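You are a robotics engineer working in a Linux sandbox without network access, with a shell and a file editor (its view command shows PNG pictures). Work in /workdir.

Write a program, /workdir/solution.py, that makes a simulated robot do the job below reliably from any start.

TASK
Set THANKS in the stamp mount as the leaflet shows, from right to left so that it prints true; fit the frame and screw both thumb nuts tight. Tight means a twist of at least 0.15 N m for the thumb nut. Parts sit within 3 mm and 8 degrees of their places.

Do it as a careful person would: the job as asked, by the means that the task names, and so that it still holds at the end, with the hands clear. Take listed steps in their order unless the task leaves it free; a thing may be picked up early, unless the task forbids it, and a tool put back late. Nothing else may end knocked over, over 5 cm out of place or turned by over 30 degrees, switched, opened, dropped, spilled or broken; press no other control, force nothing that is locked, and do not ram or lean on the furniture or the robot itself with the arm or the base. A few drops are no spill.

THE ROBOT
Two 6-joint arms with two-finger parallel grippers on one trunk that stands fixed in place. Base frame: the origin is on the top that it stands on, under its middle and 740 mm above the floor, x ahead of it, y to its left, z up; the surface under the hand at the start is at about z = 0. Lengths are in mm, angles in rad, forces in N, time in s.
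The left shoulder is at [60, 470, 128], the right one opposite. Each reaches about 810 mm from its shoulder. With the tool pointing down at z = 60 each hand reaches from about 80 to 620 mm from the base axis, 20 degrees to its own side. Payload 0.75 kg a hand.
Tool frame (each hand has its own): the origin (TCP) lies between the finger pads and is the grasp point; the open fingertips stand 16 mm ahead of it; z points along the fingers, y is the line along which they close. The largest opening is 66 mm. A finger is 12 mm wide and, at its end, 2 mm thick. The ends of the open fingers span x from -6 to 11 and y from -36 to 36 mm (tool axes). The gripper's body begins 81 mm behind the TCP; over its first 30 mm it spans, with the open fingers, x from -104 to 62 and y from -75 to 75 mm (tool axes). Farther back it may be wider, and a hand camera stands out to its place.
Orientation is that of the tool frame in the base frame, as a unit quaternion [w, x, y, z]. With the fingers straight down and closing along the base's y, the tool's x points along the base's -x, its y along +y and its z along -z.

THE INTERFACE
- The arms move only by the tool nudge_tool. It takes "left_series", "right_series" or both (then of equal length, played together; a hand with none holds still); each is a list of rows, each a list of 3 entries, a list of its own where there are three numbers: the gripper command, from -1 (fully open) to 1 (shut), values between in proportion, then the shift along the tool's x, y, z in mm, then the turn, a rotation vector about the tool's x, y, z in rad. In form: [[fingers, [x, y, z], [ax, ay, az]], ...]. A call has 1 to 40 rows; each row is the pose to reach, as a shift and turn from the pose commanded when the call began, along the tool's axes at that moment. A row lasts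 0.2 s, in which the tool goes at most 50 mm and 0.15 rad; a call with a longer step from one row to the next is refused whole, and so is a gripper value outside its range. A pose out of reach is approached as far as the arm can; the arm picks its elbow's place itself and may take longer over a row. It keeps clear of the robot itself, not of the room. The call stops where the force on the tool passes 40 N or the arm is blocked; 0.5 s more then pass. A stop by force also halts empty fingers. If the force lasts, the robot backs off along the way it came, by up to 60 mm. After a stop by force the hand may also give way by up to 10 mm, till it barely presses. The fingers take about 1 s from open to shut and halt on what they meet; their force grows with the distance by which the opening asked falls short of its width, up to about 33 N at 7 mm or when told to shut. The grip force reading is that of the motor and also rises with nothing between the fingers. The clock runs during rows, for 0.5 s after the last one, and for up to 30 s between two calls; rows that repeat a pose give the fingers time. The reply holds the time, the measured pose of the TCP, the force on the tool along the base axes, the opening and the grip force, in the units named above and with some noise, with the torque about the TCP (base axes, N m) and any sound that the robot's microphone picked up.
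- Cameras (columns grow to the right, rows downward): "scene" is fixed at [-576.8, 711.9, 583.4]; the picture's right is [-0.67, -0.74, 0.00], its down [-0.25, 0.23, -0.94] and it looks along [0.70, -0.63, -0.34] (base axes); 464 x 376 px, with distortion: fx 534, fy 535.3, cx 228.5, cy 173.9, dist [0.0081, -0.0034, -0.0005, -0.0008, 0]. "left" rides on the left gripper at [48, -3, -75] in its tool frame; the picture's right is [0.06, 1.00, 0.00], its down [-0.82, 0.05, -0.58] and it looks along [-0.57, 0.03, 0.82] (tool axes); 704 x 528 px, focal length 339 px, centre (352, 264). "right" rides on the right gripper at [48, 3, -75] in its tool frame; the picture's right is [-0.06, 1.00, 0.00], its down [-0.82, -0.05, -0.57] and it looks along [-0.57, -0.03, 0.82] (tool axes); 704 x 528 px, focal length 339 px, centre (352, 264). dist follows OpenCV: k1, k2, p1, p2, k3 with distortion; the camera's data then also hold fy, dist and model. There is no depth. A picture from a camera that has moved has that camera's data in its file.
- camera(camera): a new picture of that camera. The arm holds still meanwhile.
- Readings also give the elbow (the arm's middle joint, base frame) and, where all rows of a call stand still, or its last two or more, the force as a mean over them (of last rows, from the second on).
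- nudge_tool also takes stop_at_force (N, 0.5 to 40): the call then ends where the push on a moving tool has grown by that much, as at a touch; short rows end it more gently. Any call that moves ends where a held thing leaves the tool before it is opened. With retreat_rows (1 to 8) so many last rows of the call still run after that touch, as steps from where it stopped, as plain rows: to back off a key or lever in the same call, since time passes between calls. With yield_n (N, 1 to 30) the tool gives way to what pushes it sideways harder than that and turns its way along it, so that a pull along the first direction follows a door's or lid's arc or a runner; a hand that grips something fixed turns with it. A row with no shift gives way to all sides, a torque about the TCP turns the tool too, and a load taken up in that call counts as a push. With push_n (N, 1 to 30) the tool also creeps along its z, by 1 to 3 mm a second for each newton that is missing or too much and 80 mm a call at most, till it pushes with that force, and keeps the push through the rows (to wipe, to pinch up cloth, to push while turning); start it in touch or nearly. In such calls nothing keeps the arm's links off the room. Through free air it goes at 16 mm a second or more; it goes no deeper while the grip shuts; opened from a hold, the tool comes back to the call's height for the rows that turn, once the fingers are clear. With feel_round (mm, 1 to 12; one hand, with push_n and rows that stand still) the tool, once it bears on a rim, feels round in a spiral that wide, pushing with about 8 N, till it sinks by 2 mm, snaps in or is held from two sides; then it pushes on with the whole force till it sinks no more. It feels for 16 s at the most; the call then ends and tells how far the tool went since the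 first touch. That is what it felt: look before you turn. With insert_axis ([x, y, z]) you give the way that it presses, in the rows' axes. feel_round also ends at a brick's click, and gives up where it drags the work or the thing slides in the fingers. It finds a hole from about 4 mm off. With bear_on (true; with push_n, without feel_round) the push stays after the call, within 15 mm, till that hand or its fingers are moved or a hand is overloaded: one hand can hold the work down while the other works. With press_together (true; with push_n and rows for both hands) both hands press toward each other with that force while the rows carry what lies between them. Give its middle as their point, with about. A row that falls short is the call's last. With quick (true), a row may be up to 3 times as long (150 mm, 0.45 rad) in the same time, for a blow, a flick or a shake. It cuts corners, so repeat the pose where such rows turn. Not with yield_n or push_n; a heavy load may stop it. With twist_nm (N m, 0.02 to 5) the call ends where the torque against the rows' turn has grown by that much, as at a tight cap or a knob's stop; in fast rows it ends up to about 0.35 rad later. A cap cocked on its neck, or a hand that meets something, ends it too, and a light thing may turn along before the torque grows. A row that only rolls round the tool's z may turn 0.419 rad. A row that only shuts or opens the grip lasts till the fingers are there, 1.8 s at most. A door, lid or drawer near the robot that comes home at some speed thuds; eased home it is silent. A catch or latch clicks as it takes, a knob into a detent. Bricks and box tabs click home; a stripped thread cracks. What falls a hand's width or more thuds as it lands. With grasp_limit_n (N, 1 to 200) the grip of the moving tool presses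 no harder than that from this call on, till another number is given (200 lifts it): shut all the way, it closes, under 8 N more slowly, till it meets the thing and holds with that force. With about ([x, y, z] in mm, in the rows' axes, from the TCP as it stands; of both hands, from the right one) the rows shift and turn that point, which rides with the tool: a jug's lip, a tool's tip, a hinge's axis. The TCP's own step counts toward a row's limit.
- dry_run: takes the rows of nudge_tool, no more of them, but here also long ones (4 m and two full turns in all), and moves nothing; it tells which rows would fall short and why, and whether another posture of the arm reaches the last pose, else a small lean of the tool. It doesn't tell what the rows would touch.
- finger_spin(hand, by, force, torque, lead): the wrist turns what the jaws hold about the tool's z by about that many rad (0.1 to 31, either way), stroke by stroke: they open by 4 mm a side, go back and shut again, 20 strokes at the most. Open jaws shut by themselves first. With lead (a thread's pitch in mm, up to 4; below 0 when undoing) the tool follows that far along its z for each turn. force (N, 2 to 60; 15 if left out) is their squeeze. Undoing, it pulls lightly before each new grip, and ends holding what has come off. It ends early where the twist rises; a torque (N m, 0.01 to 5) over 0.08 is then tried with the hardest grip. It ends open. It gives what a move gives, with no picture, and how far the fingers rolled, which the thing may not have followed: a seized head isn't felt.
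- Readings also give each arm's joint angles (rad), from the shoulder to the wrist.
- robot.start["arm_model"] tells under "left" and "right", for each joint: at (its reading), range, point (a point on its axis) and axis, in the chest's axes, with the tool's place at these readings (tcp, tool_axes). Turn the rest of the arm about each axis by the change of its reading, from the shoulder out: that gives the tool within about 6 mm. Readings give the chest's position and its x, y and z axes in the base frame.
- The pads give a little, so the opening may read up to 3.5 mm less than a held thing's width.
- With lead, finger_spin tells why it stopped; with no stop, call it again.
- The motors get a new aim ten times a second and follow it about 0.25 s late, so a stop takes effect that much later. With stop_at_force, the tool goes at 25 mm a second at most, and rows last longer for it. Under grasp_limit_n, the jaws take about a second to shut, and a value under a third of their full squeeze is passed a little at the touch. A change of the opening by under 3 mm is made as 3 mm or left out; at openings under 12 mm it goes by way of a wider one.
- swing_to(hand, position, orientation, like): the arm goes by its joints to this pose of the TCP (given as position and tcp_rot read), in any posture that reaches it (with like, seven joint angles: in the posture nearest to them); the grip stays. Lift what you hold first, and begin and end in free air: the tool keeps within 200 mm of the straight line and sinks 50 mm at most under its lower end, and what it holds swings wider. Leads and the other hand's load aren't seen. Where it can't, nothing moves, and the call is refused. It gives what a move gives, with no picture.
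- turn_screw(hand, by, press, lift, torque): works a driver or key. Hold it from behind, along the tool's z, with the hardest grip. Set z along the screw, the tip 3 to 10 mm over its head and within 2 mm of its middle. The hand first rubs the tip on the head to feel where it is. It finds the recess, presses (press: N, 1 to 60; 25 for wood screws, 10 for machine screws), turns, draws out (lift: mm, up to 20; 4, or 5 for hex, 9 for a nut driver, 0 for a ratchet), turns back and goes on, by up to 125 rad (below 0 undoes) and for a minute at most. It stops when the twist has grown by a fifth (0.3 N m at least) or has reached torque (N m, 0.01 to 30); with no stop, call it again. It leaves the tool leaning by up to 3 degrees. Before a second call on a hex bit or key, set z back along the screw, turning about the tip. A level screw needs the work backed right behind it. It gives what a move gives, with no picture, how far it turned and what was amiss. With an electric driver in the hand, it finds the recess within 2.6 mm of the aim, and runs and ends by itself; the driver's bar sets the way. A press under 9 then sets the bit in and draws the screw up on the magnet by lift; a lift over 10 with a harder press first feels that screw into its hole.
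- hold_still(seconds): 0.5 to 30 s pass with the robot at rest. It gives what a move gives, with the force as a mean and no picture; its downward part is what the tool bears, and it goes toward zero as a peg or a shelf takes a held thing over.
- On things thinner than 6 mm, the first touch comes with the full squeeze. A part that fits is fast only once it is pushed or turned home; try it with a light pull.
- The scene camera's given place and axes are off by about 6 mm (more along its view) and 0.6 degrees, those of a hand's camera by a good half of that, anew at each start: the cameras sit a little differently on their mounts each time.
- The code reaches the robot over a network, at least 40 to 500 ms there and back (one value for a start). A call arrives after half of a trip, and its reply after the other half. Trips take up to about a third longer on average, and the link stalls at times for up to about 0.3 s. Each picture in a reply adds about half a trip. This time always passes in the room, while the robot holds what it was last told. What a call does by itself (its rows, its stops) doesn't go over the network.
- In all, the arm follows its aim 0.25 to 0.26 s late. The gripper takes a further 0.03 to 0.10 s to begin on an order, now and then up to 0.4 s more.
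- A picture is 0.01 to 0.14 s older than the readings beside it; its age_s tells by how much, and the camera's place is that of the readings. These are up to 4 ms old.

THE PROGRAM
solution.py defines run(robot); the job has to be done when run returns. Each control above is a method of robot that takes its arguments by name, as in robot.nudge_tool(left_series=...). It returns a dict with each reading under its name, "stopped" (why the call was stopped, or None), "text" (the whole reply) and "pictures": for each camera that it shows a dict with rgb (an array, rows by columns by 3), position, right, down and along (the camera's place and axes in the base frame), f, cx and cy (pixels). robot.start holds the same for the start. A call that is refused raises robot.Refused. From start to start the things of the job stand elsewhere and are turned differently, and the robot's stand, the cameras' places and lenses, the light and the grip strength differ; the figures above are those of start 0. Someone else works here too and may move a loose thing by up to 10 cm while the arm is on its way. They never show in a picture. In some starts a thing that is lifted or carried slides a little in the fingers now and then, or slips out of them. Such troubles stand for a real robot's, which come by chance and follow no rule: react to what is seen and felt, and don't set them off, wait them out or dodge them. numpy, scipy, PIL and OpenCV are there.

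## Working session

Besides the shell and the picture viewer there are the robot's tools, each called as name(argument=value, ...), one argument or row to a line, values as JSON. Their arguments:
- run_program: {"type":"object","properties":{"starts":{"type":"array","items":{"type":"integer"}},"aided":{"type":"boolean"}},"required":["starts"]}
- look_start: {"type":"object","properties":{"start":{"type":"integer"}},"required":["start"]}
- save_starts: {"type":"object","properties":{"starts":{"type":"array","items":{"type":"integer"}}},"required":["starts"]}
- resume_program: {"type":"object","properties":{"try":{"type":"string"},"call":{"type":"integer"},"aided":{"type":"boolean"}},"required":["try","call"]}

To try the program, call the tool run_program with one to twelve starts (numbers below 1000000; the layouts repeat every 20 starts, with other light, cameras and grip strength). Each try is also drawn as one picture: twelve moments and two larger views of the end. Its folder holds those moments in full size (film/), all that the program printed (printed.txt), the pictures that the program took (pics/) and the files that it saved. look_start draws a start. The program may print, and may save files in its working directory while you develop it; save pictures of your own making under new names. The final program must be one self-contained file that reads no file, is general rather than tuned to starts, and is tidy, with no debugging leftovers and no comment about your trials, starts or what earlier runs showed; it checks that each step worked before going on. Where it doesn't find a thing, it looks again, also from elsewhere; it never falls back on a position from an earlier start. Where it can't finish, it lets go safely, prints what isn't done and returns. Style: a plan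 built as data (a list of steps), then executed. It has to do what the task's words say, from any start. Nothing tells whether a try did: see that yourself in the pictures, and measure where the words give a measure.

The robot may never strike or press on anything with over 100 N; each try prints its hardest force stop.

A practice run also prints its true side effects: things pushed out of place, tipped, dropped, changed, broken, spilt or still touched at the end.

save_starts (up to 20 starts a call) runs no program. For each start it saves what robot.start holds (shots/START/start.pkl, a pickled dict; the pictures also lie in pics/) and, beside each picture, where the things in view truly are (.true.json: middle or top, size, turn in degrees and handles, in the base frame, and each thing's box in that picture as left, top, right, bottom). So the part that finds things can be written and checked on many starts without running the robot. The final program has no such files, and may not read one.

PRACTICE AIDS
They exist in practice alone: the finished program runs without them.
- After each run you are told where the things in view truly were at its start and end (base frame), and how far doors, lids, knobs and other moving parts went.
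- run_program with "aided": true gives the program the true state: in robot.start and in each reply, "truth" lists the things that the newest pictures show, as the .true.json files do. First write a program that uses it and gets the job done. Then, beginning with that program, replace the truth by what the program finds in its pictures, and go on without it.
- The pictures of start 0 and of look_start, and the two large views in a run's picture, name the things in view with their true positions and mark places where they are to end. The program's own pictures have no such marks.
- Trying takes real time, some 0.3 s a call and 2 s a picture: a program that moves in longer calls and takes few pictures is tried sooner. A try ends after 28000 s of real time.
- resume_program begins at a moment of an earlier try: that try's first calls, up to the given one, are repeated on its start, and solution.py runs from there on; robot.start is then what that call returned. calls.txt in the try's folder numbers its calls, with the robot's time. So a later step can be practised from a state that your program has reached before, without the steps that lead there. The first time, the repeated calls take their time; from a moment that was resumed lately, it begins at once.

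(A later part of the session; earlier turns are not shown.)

```bash
cd /workdir && grep -E "RETEST" -A6 runs/027_*/notes.txt | head -150; python3 dev/brief.py 27 | head -150
```

```text
runs/027_start412/notes.txt:[466 p61 1046s] RETEST first nut ['286,-77,35/-124/0', '286,-261,35/178/0']
runs/027_start412/notes.txt-[470 p61 1061s] grip (-0.5 0.0 -0.6 | -0.0 0.0 0.2) ['286,-77,35/-124/0', '286,-261,35/178/0'] ['286,-169,20/-90/0']
runs/027_start412/notes.txt-[472 p61 1063s] stroke -0.00 <281.8 -75.8 50.7 y-149.9 t0.1,0.2> 24.90 ([2.2, 5.3, 7.0], [-0.37, 0.2, -0.02]) 30.82 ['286,-77,35/-124/0', '286,-261,35/178/0'] ['286,-169,20/-90/0']
runs/027_start412/notes.txt-[473 p61 1064s] tighten 0.23 24.90 ['286,-77,35/-124/0', '286,-261,35/178/0'] ['286,-169,20/-90/0']
runs/027_start412/notes.txt-[474 p61 1065s] tighten 0.17 24.90 ['286,-77,35/-124/0', '286,-261,35/178/0'] ['286,-169,20/-90/0']
runs/027_start412/notes.txt-[475 p61 1066s] tighten 0.16 24.90 ['286,-77,35/-124/0', '286,-261,35/178/0'] ['286,-169,20/-90/0']
runs/027_start412/notes.txt-[476 p61 1067s] tighten 0.20 24.90 ['286,-77,35/-124/0', '286,-261,35/178/0'] ['286,-169,20/-90/0']
--
runs/027_start412/notes.txt:[483 p62 1073s] RETESTED first nut ['286,-77,35/-125/0', '286,-261,35/178/0']
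runs/027_start412/notes.txt-[485 p63 1078s] mount (1.0 1.6 -0.2 | -0.0 -0.2 0.0) 581 0.76
runs/027_start412/notes.txt-[485 p63 1078s]    fitted T <0.2 -48.6 17.6 y-89.6 t0.1,-0.1> 41 0.93 True ['286,-217,32/-90/0']
runs/027_start412/notes.txt-[485 p63 1078s]    fitted H <0.0 -32.7 21.4 y-90.3 t0.0,-0.1> 55 0.92 False ['286,-199,32/90/0']
runs/027_start412/notes.txt-[485 p63 1078s]    fitted frame <0.1 -0.3 26.0 y-179.9 t0.0,0.1> 161 0.97 True ['286,-169,28/90/0']
runs/027_start412/notes.txt-[485 p63 1078s]    fitted second nut <-0.2 -92.7 31.2 y90.0 t0.0,-0.1> 68 0.77 True ['286,-77,35/-125/0', '286,-261,35/178/0']
runs/027_start412/notes.txt:[485 p63 1078s] RETEST second nut ['286,-77,35/-125/0', '286,-261,35/178/0']
runs/027_start412/notes.txt-[487 p63 1086s] grip (0.1 0.3 -0.7 | 0.0 0.1 0.1) ['286,-77,35/-125/0', '286,-261,35/178/0'] ['286,-169,20/-90/0']
runs/027_start412/notes.txt-[489 p63 1088s] stroke 0.00 <282.2 -259.3 51.8 y-167.0 t0.3,0.1> 24.40 ([-0.7, 1.0, 13.3], [-0.31, 0.31, -0.03]) 31.24 ['286,-78,35/-124/0', '286,-262,35/178/0'] ['286,-170,20/-90/0']
runs/027_start412/notes.txt-[490 p63 1088s] tighten 0.24 24.40 ['286,-78,35/-124/0', '286,-262,35/178/0'] ['286,-170,20/-90/0']
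runs/027_start412/notes.txt-[491 p63 1090s] tighten 0.34 24.40 ['286,-77,35/-124/0', '286,-261,35/178/0'] ['286,-169,20/-90/0']
runs/027_start412/notes.txt-[492 p63 1090s] tighten 0.37 24.40 ['286,-77,35/-124/0', '286,-261,35/177/0'] ['286,-169,20/-90/0']
runs/027_start412/notes.txt:[495 p64 1094s] RETESTED second nut ['286,-77,35/-124/0', '286,-261,35/177/0']
runs/027_start412/notes.txt-[498 p64 1103s] END cpu 68.20
--
runs/027_start413/notes.txt:[490 p68 1046s] RETEST first nut ['335,-162,35/146/0', '336,22,35/-178/0']
runs/027_start413/notes.txt-[493 p68 1056s] grip (-1.6 0.8 -1.2 | -0.1 -0.0 0.1) ['335,-162,35/146/0', '336,22,35/-178/0'] ['335,-70,20/-90/0']
runs/027_start413/notes.txt-[495 p68 1058s] stroke -0.00 <332.3 28.9 49.7 y91.6 t0.2,-0.2> 25.00 ([5.6, -9.2, 6.0], [0.25, 0.24, -0.02]) 30.77 ['335,-162,35/146/0', '335,22,35/-178/0'] ['335,-70,20/-90/0']
runs/027_start413/notes.txt-[496 p68 1059s] tighten 0.25 24.80 ['334,-162,35/146/0', '335,22,35/-179/0'] ['335,-70,20/-90/0']
runs/027_start413/notes.txt-[497 p68 1059s] tighten 0.28 24.80 ['334,-162,35/146/0', '335,22,35/-179/0'] ['335,-70,20/-90/0']
runs/027_start413/notes.txt-[498 p68 1060s] tighten 0.22 24.80 ['334,-162,35/146/0', '335,22,35/-179/0'] ['335,-70,20/-90/0']
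runs/027_start413/notes.txt-[499 p68 1061s] tighten 0.22 24.80 ['334,-162,35/146/0', '335,22,35/-179/0'] ['335,-70,20/-90/0']
--
runs/027_start413/notes.txt:[503 p69 1064s] RETESTED first nut ['334,-161,35/146/0', '334,23,35/-179/0']
runs/027_start413/notes.txt-[506 p70 1072s] mount (-0.9 0.5 -0.6 | -0.4 -0.1 -0.2) 605 0.78
runs/027_start413/notes.txt-[506 p70 1072s]    fitted T <0.2 -48.6 17.7 y-89.7 t-0.1,-0.1> 41 0.93 True ['335,-117,32/-90/0']
runs/027_start413/notes.txt-[506 p70 1072s]    fitted H <0.2 -29.3 17.8 y-89.6 t-0.0,-0.4> 57 0.95 True ['335,-99,32/-90/0']
runs/027_start413/notes.txt-[506 p70 1072s]    fitted frame <-0.1 -0.2 26.2 y-179.5 t-0.1,-0.2> 158 1.00 True ['334,-69,28/90/0']
runs/027_start413/notes.txt-[506 p70 1072s]    fitted second nut <-0.2 -92.7 30.7 y90.0 t-0.0,-0.1> 72 0.82 True ['334,-161,35/146/0', '334,23,35/-179/0']
runs/027_start413/notes.txt:[506 p70 1072s] RETEST second nut ['334,-161,35/146/0', '334,23,35/-179/0']
runs/027_start413/notes.txt-[508 p70 1079s] grip (0.2 0.1 0.1 | 0.1 0.0 0.1) ['334,-161,35/146/0', '334,23,35/-179/0'] ['334,-69,20/-90/0']
runs/027_start413/notes.txt-[510 p70 1081s] stroke -0.00 <326.8 -162.6 50.5 y-160.9 t0.1,0.2> 24.80 ([3.4, 4.4, 8.8], [-0.31, 0.34, -0.03]) 30.74 ['334,-162,35/146/0', '334,22,35/-179/0'] ['334,-70,20/-90/0']
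runs/027_start413/notes.txt-[511 p70 1082s] tighten 0.10 24.50 ['335,-162,35/146/0', '335,22,35/-179/0'] ['335,-70,20/-90/0']
runs/027_start413/notes.txt-[512 p70 1083s] tighten 0.05 24.50 ['335,-161,35/146/0', '335,23,35/-179/0'] ['335,-69,20/-90/0']
runs/027_start413/notes.txt-[513 p70 1084s] tighten 0.08 24.50 ['335,-161,35/146/0', '335,23,35/-179/0'] ['335,-69,20/-90/0']
runs/027_start413/notes.txt-[514 p70 1084s] tighten 0.25 24.20 ['335,-161,35/146/0', '335,23,35/-179/0'] ['335,-69,20/-90/0']
--
runs/027_start413/notes.txt:[518 p71 1088s] RETESTED second nut ['335,-161,35/146/0', '336,23,35/-179/0']
runs/027_start413/notes.txt-[521 p71 1096s] END cpu 71.38
--
runs/027_start414/notes.txt:[471 p64 1005s] RETEST first nut ['334,-163,35/-37/0', '336,21,35/76/0']
runs/027_start414/notes.txt-[474 p64 1015s] grip (0.7 0.2 0.7 | -0.3 -0.2 -0.2) ['334,-163,35/-37/0', '336,21,35/76/0'] ['335,-71,20/-91/0']
runs/027_start414/notes.txt-[476 p64 1018s] stroke -0.00 <334.7 18.6 48.6 y91.8 t-0.2,0.0> 24.40 ([1.4, -1.7, 5.0], [0.35, 0.25, -0.04]) 31.02 ['334,-163,35/-37/0', '336,21,35/76/0'] ['335,-71,20/-91/0']
runs/027_start414/notes.txt-[477 p64 1018s] tighten 0.11 24.40 ['334,-163,35/-37/0', '336,21,35/76/0'] ['335,-71,20/-91/0']
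runs/027_start414/notes.txt-[478 p64 1019s] tighten 0.23 24.40 ['334,-163,35/-37/0', '336,21,35/76/0'] ['335,-71,20/-91/0']
runs/027_start414/notes.txt-[479 p64 1020s] tighten 0.30 24.40 ['334,-163,35/-37/0', '336,21,35/76/0'] ['335,-71,20/-91/0']
runs/027_start414/notes.txt-[480 p64 1021s] tighten 0.32 24.40 ['334,-163,35/-37/0', '336,21,35/75/0'] ['335,-71,20/-91/0']
runs/027_start414/notes.txt:[483 p65 1024s] RETESTED first nut ['334,-163,35/-37/0', '336,21,35/75/0']
runs/027_start414/notes.txt-[486 p66 1031s] mount (-0.5 -0.6 -0.4 | -0.0 -0.1 -0.5) 602 0.77
runs/027_start414/notes.txt-[486 p66 1031s]    fitted T <0.3 -48.4 17.7 y-89.7 t-0.0,0.0> 43 0.98 True ['335,-119,32/-90/0']
runs/027_start414/notes.txt-[486 p66 1031s]    fitted H <0.0 -29.4 17.9 y-89.7 t-0.1,-0.3> 51 0.85 True ['335,-100,32/-90/0']
runs/027_start414/notes.txt-[486 p66 1031s]    fitted A <-0.3 -10.4 17.5 y-90.0 t0.0,0.1> 42 0.88 True ['335,-81,32/-90/0']
runs/027_start414/notes.txt-[486 p66 1031s]    fitted frame <-0.1 -0.6 25.9 y-179.4 t-0.1,0.1> 166 0.97 True ['335,-71,28/90/0']
runs/027_start414/notes.txt-[486 p66 1031s]    fitted second nut <-0.1 -92.7 31.7 y90.0 t-0.0,-0.1> 64 0.74 True ['334,-163,35/-37/0', '336,21,35/75/0']
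runs/027_start414/notes.txt:[486 p66 1031s] RETEST second nut ['334,-163,35/-37/0', '336,21,35/75/0']
runs/027_start414/notes.txt-[488 p66 1039s] grip (-0.5 0.6 0.4 | -0.1 0.3 -0.2) ['334,-163,35/-37/0', '336,21,35/75/0'] ['335,-71,20/-91/0']
runs/027_start414/notes.txt-[490 p66 1040s] stroke -0.00 <326.9 -169.6 50.6 y-159.3 t-0.0,0.3> 24.90 ([1.3, 2.9, 5.2], [-0.32, 0.24, 0.02]) 31.68 ['335,-162,35/-36/0', '335,22,35/75/0'] ['335,-70,20/-90/0']
runs/027_start414/notes.txt-[491 p66 1041s] tighten 0.12 24.90 ['335,-162,35/-36/0', '335,22,35/75/0'] ['335,-70,20/-90/0']
runs/027_start414/notes.txt-[492 p66 1042s] tighten 0.11 24.80 ['335,-162,35/-36/0', '335,22,35/75/0'] ['335,-70,20/-90/0']
runs/027_start414/notes.txt-[493 p66 1043s] tighten 0.07 24.80 ['335,-162,35/-36/0', '335,22,35/75/0'] ['335,-70,20/-90/0']
runs/027_start414/notes.txt-[494 p66 1044s] tighten 0.02 24.40 ['335,-162,35/-36/0', '335,22,35/75/0'] ['335,-70,20/-90/0']
--
runs/027_start414/notes.txt:[503 p67 1052s] RETESTED second nut ['334,-162,35/-38/0', '336,22,35/75/0']
runs/027_start414/notes.txt-[506 p67 1060s] END cpu 71.71
--
runs/027_start415/notes.txt:[692 p76 1773s] RETEST first nut ['286,-27,35/-150/0', '285,-211,35/2/0']
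runs/027_start415/notes.txt-[696 p76 1788s] grip (-1.1 -1.3 -0.0 | 0.1 0.2 -0.2) ['286,-27,35/-150/0', '285,-211,35/2/0'] ['285,-119,20/-90/0']
runs/027_start415/notes.txt-[698 p76 1790s] stroke -0.00 <276.4 -26.8 51.8 y-145.8 t0.3,0.2> 25.00 ([3.9, 5.5, 9.3], [-0.3, 0.22, 0.0]) 31.69 ['286,-27,35/-150/0', '285,-211,35/3/0'] ['285,-119,20/-90/0']
runs/027_start415/notes.txt-[699 p76 1792s] tighten 0.16 25.00 ['286,-27,35/-150/0', '285,-211,35/3/0'] ['285,-119,20/-90/0']
runs/027_start415/notes.txt-[700 p76 1793s] tighten 0.22 25.00 ['286,-27,35/-150/0', '285,-211,35/2/0'] ['285,-119,20/-90/0']
runs/027_start415/notes.txt-[701 p76 1794s] tighten 0.22 25.00 ['286,-27,35/-150/0', '285,-211,35/2/0'] ['285,-119,20/-90/0']
runs/027_start415/notes.txt-[702 p76 1795s] tighten 0.23 25.00 ['286,-27,35/-150/0', '285,-211,35/2/0'] ['285,-119,20/-90/0']
--
runs/027_start415/notes.txt:[714 p77 1807s] RETESTED first nut ['286,-27,35/-153/0', '284,-211,35/2/0']
runs/027_start415/notes.txt-[716 p78 1812s] mount (0.6 1.9 -0.1 | -0.0 0.0 -0.5) 605 0.78
runs/027_start415/notes.txt-[716 p78 1812s]    fitted T <0.3 -48.4 17.6 y-89.8 t-0.0,-0.0> 41 0.93 True ['285,-167,32/-90/0']
runs/027_start415/notes.txt-[716 p78 1812s]    fitted H <0.2 -29.4 17.9 y-90.0 t0.0,-0.3> 60 1.00 True ['285,-149,32/-90/0']
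runs/027_start415/notes.txt-[716 p78 1812s]    fitted frame <-0.4 0.1 25.9 y-179.8 t-0.0,0.1> 161 0.97 True ['285,-119,28/90/0']
runs/027_start415/notes.txt-[716 p78 1812s]    fitted second nut <-0.3 -92.6 30.6 y90.0 t0.0,-0.1> 68 0.76 True ['286,-27,35/-153/0', '284,-211,35/2/0']
runs/027_start415/notes.txt:[716 p78 1812s] RETEST second nut ['286,-27,35/-153/0', '284,-211,35/2/0']
runs/027_start415/notes.txt-[718 p78 1820s] grip (0.5 -1.1 0.5 | 0.3 0.1 -0.1) ['286,-27,35/-153/0', '284,-211,35/2/0'] ['285,-119,20/-91/0']
runs/027_start415/notes.txt-[720 p78 1822s] stroke 0.00 <276.0 -209.4 50.2 y-160.9 t0.2,0.2> 24.50 ([-1.8, -3.0, 6.6], [-0.25, 0.15, -0.01]) 30.64 ['286,-27,35/-153/0', '284,-211,35/2/0'] ['285,-119,20/-91/0']
runs/027_start415/notes.txt-[721 p78 1824s] tighten 0.09 24.50 ['286,-27,35/-153/0', '285,-211,35/2/0'] ['285,-119,20/-90/0']
runs/027_start415/notes.txt-[722 p78 1825s] tighten 0.26 24.50 ['286,-27,35/-153/0', '285,-211,35/2/0'] ['285,-119,20/-90/0']
runs/027_start415/notes.txt-[723 p78 1826s] tighten 0.30 24.50 ['286,-27,35/-153/0', '285,-211,35/2/0'] ['285,-119,20/-90/0']
runs/027_start415/notes.txt-[724 p78 1827s] tighten 0.42 24.50 ['286,-27,35/-153/0', '285,-211,35/2/0'] ['285,-119,20/-90/0']
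runs/027_start415/notes.txt:[727 p79 1830s] RETESTED second nut ['286,-27,35/-153/0', '285,-211,35/2/0']
runs/027_start415/notes.txt-[730 p79 1839s] END cpu 96.42
--
runs/027_start416/notes.txt:[434 p59 896s] RETEST first nut ['336,22,35/54/0', '334,-162,35/112/0']
runs/027_start416/notes.txt-[437 p59 906s] grip (-1.1 0.8 -0.6 | -0.2 -0.3 0.0) ['336,22,35/54/0', '334,-162,35/112/0'] ['335,-70,20/-90/0']
runs/027_start416/notes.txt-[439 p59 908s] stroke -0.00 <337.6 22.4 50.2 y91.1 t0.2,-0.0> 24.50 ([9.0, -11.1, 5.6], [0.23, 0.23, 0.0]) 31.14 ['335,22,35/54/0', '334,-162,35/112/0'] ['335,-70,20/-90/0']
runs/027_start416/notes.txt-[440 p59 909s] tighten 0.32 24.50 ['335,22,35/53/0', '334,-162,35/112/0'] ['335,-70,20/-90/0']
runs/027_start416/notes.txt-[441 p59 910s] tighten 0.29 24.80 ['335,22,35/52/0', '334,-162,35/112/0'] ['335,-70,20/-90/0']
runs/027_start416/notes.txt:[444 p60 913s] RETESTED first nut ['335,22,35/52/0', '334,-162,35/112/0']
runs/027_start416/notes.txt-[447 p61 920s] mount (-1.1 -0.2 -0.5 | 0.0 0.1 -0.3) 595 0.76
runs/027_start416/notes.txt-[447 p61 920s]    fitted T <0.2 -48.4 17.7 y-89.8 t-0.0,0.0> 43 0.98 True ['335,-119,32/-90/0']
runs/027_start416/notes.txt-[447 p61 920s]    fitted H <0.2 -32.4 21.5 y-90.2 t-0.1,-0.2> 60 1.00 False ['335,-100,32/90/0']
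runs/027_start416/notes.txt-[447 p61 920s]    fitted A <0.1 -10.3 17.6 y-89.9 t0.0,0.1> 42 0.88 True ['335,-81,32/-90/0']
runs/027_start416/notes.txt-[447 p61 920s]    fitted frame <0.3 -0.3 26.0 y-179.7 t-0.0,0.0> 158 1.00 True ['335,-70,28/90/0']
runs/027_start416/notes.txt-[447 p61 920s]    fitted second nut <-0.3 -92.7 31.9 y90.0 t-0.0,-0.0> 72 0.83 False ['335,22,35/52/0', '334,-162,35/112/0']
runs/027_start416/notes.txt:[447 p61 920s] RETEST second nut ['335,22,35/52/0', '334,-162,35/112/0']
runs/027_start416/notes.txt-[449 p61 928s] grip (1.3 0.5 -1.0 | 0.2 0.2 -0.2) ['335,22,35/52/0', '334,-162,35/112/0'] ['335,-70,20/-90/0']
runs/027_start416/notes.txt-[451 p61 930s] stroke -0.00 <333.1 -168.5 52.6 y-158.3 t0.3,0.4> 24.80 ([0.7, 1.9, 4.1], [-0.48, 0.14, 0.01]) 31.91 ['335,21,35/52/0', '335,-163,35/113/0'] ['335,-71,20/-90/0']
runs/027_start416/notes.txt-[452 p61 930s] tighten 0.18 24.80 ['336,22,35/52/0', '335,-162,35/112/0'] ['335,-70,20/-90/0']
runs/027_start416/notes.txt-[453 p61 931s] tighten 0.17 24.80 ['336,22,35/52/0', '335,-162,35/112/0'] ['336,-70,20/-90/0']
runs/027_start416/notes.txt-[454 p61 932s] tighten 0.12 24.50 ['336,22,35/52/0', '335,-162,35/112/0'] ['336,-70,20/-90/0']
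runs/027_start416/notes.txt-[455 p61 933s] tighten 0.09 24.50 ['336,22,35/52/0', '335,-162,35/112/0'] ['336,-70,20/-90/0']
--
runs/027_start416/notes.txt:[464 p62 940s] RETESTED second nut ['336,22,35/52/0', '334,-162,35/112/0']
runs/027_start416/notes.txt-[467 p62 948s] END cpu 65.76
--
runs/027_start417/notes.txt:[477 p66 1054s] RETEST first nut ['336,-79,35/-30/0', '336,-263,35/5/0']
runs/027_start417/notes.txt-[481 p66 1069s] grip (-0.3 -0.6 0.0 | 0.2 0.0 0.1) ['336,-79,35/-30/0', '336,-263,35/5/0'] ['336,-171,20/-90/0']
runs/027_start417/notes.txt-[483 p66 1071s] stroke 0.00 <335.1 -79.2 50.7 y-154.9 t-0.1,0.2> 24.80 ([-0.6, 0.1, 4.1], [-0.21, 0.09, -0.03]) 30.82 ['336,-78,35/-30/0', '336,-262,35/5/0'] ['336,-170,20/-90/0']
runs/027_start417/notes.txt-[484 p66 1072s] tighten 0.05 24.70 ['336,-78,35/-30/0', '336,-262,35/5/0'] ['336,-170,20/-90/0']
runs/027_start417/notes.txt-[485 p66 1073s] tighten 0.16 24.60 ['336,-78,35/-31/0', '336,-262,35/5/0'] ['336,-170,20/-90/0']
runs/027_start417/notes.txt-[486 p66 1074s] tighten 0.14 24.40 ['336,-78,35/-31/0', '336,-262,35/5/0'] ['336,-170,20/-90/0']
runs/027_start417/notes.txt-[487 p66 1075s] tighten 0.13 24.40 ['336,-78,35/-31/0', '336,-262,35/5/0'] ['336,-170,20/-90/0']
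--
runs/027_start417/notes.txt:[495 p67 1082s] RETESTED first nut ['336,-78,35/-34/0', '334,-262,35/5/0']
runs/027_start417/notes.txt-[497 p68 1086s] mount (-0.3 0.5 -0.9 | -0.3 -0.2 -0.5) 652 0.83
runs/027_start417/notes.txt-[497 p68 1086s]    fitted T <0.2 -48.5 17.6 y-89.7 t-0.0,-0.0> 41 0.93 True ['335,-218,32/-91/0']
runs/027_start417/notes.txt-[497 p68 1086s]    fitted H <0.2 -29.4 17.8 y-89.8 t0.0,-0.3> 51 0.85 True ['335,-199,32/-91/0']
runs/027_start417/notes.txt-[497 p68 1086s]    fitted A <0.1 -10.3 17.5 y-90.0 t0.1,0.0> 43 0.90 True ['335,-180,32/-91/0']
runs/027_start417/notes.txt-[497 p68 1086s]    fitted frame <-0.3 -0.3 26.0 y-179.8 t0.0,-0.0> 148 0.94 True ['335,-170,28/90/0']
runs/027_start417/notes.txt-[497 p68 1086s]    fitted second nut <-0.1 -92.8 31.5 y0.0 t-0.0,-0.1> 70 0.80 True ['336,-78,35/-34/0', '334,-262,35/5/0']
runs/027_start417/notes.txt:[497 p68 1086s] RETEST second nut ['336,-78,35/-34/0', '334,-262,35/5/0']
runs/027_start417/notes.txt-[499 p68 1094s] grip (0.0 -0.1 -0.9 | 0.1 0.1 0.0) ['336,-78,35/-34/0', '334,-262,35/5/0'] ['335,-170,20/-91/0']
runs/027_start417/notes.txt-[501 p68 1096s] stroke -0.00 <332.4 -262.9 51.3 y-172.7 t0.1,0.1> 24.80 ([-2.1, 0.7, 6.9], [-0.12, 0.3, -0.04]) 31.53 ['336,-79,35/-34/0', '334,-263,35/5/0'] ['335,-171,20/-90/0']
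runs/027_start417/notes.txt-[502 p68 1097s] tighten 0.17 24.80 ['336,-79,35/-34/0', '335,-263,35/5/0'] ['335,-171,20/-90/0']
runs/027_start417/notes.txt-[503 p68 1098s] tighten 0.25 24.80 ['336,-79,35/-34/0', '335,-263,35/5/0'] ['335,-171,20/-90/0']
runs/027_start417/notes.txt-[504 p68 1099s] tighten 0.29 24.80 ['336,-79,35/-34/0', '335,-263,35/5/0'] ['335,-171,20/-90/0']
runs/027_start417/notes.txt-[505 p68 1100s] tighten 0.25 24.80 ['336,-79,35/-34/0', '335,-263,35/5/0'] ['335,-171,20/-90/0']
--
runs/027_start417/notes.txt:[510 p69 1105s] RETESTED second nut ['336,-79,35/-34/0', '335,-263,35/4/0']
runs/027_start417/notes.txt-[513 p69 1113s] END cpu 72.88
--
runs/027_start418/notes.txt:[422 p59 1016s] RETEST first nut ['336,22,35/-99/0', '334,-162,35/-8/0']
runs/027_start418/notes.txt-[425 p59 1028s] grip (1.9 -1.5 0.8 | 0.2 0.3 0.1) ['336,22,35/-99/0', '334,-162,35/-8/0'] ['335,-70,20/-91/0']
runs/027_start418/notes.txt-[427 p59 1030s] stroke -0.00 <332.9 23.5 50.1 y92.4 t-0.2,0.1> 24.50 ([-6.7, 9.6, -1.0], [0.25, 0.02, 0.02]) 31.32 ['336,22,35/-99/0', '334,-162,35/-8/0'] ['335,-70,20/-91/0']
runs/027_start418/notes.txt-[428 p59 1031s] tighten 0.29 24.50 ['336,21,35/-100/0', '334,-163,35/-8/0'] ['335,-71,20/-91/0']
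412: 1103s cpu68.20 | su | T | H s-0,-0,-3/1 | A:lrR | N | K | S | ch | fr | fi | tifi | se | tise | ch
413: 1096s cpu71.38 | su | T:lrR | H:lrR s-0,0,-2/0 | A:l | N:rrrR | K p2 s0,0,-4/0 | S | ch | fr | fi | tifi | se:lrR | tise | ch
414: 1060s cpu71.71 | su | T:lrR | H | A | N | K | S | ch | fr p2 | fi p2 | tifi | se p2 | tise o9 | ch
415: 1839s cpu96.42 | su | T:lrR s-0,-0,-3/1 | H | A:lrR | N | K | S | ch | fr | fi | fi:rrR | tifi | fi:rrrRR s-1,0,-3/0 | tifi | se | tise | ch
   #9 c232 p48 fit first nut the right hand stopped in row 5 (right hand): the held thing left the tool
   #11 c430 p58 tighten first nut first nut turns freely at its seat, and is to be turned over
416: 948s cpu65.76 | su | T | H | A:l | N | K:l | S | ch | fr | fi:l p2 | tifi | se | tise | ch
417: 1113s cpu72.88 | su | T | H | A | N | K | S | ch | fr | fi:lrR p7 o2 | tifi | se | tise | ch
418: 1074s cpu65.98 | su | T | H | A:l | N | K:l | S | ch | fr | fi:l | tifi | se | tise | ch
419: 1149s cpu72.05 | su | T | H | A:l | N | K:l | S | ch | fr | fr | fi p3 | tifi o2 | se | tise | ch
   #8 c176 p41 fit frame the right hand stopped in row 6 (right hand): the held thing left the tool
427: 1123s cpu71.10 | su | T:llrR | H | A:l | N:rrR | K s-0,-0,-3/0 | S:rr | ch | fr | fi p2 | tifi | se:rrR | tise o5 | ch
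430: 1122s cpu72.44 | su | T | H | A:lrR | N | K | S:lrR s-0,1,3/2 | ch | fr | fi:l | tifi | se | tise | ch
431: 1010s cpu80.18 | su | T | H | A:l | N | K | S | ch | fr | fi:rr p6 | tifi | se:lrR p3 s1,0,-2/0 | tise | ch
434: 984s cpu69.93 | su | T:lrR | H | A o2 s-0,0,3/0 | N | K | S | ch | fr | fi | tifi | se | tise | ch
```

```bash
cd /workdir && cat dev/x_retest.py && cat dev/build.py && wc -l src/*
```

```text
# practice only: after the job, grips each nut again and logs the twist at which it starts to turn
job.execute(PLAN)
for name in NUTS:
    if ('tighten', name) in job.done:
        hand = job.look_along(job.fitted[name][1, 3]); mount, _ = job.see_fitted(hand, name)
        note('RETEST', name, truth(name))
        job.grip_nut(name, hand, mount); job.stroke(name, hand, gently=True); hand.rise(CLEAR_HEIGHT); hand.look()
        note('RETESTED', name, truth(name))
job.clear()
"""build.py [--final] [--last N] [--resume RUN STEP] [--extra file]"""
import glob,argparse,pickle,base64,zlib,re
a=argparse.ArgumentParser(); a.add_argument('--final',action='store_true'); a.add_argument('--last',type=int); a.add_argument('--resume',nargs=2); a.add_argument('--extra'); a.add_argument('-o',default='/workdir/solution.py'); a=a.parse_args()
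s=''.join(open(f).read() for f in sorted(glob.glob('/workdir/src/[a-z]_*.py')))
if a.final:
    s=''.join(l for l in s.splitlines(True) if not l.rstrip().endswith('#dev'))
else:
    st,first,call='',0,0
    if a.resume:
        n,_,st=a.resume[0].partition('/'); d=glob.glob(f'/workdir/runs/{int(n):03d}_start{st or chr(42)}')[0]; first=int(a.resume[1]); call,blob=pickle.load(open(d+'/log.pkl','rb'))[1][first]
        st=base64.b64encode(zlib.compress(blob)).decode(); print('resume',d.split('/')[-1],'call',call)
    s+=open('/workdir/dev/trace.py').read()+f'\nSTATE,FIRST,LAST,CALL0={st!r},{first},{a.last},{call}\nEXTRA={(open(a.extra).read() if a.extra else "")!r}\n'
open(a.o,'w').write(s); compile(s,'s','exec'); print(len(s.splitlines()),'lines')
   91 src/a_geom.py
  152 src/b_shapes.py
  151 src/c_sight.py
  219 src/d_hand.py
  120 src/e_find.py
  154 src/f_calibrate.py
  158 src/g_bench.py
  153 src/h_plan.py
  206 src/i_carry.py
  277 src/j_fit.py
   14 src/z_run.py
 1695 total
```

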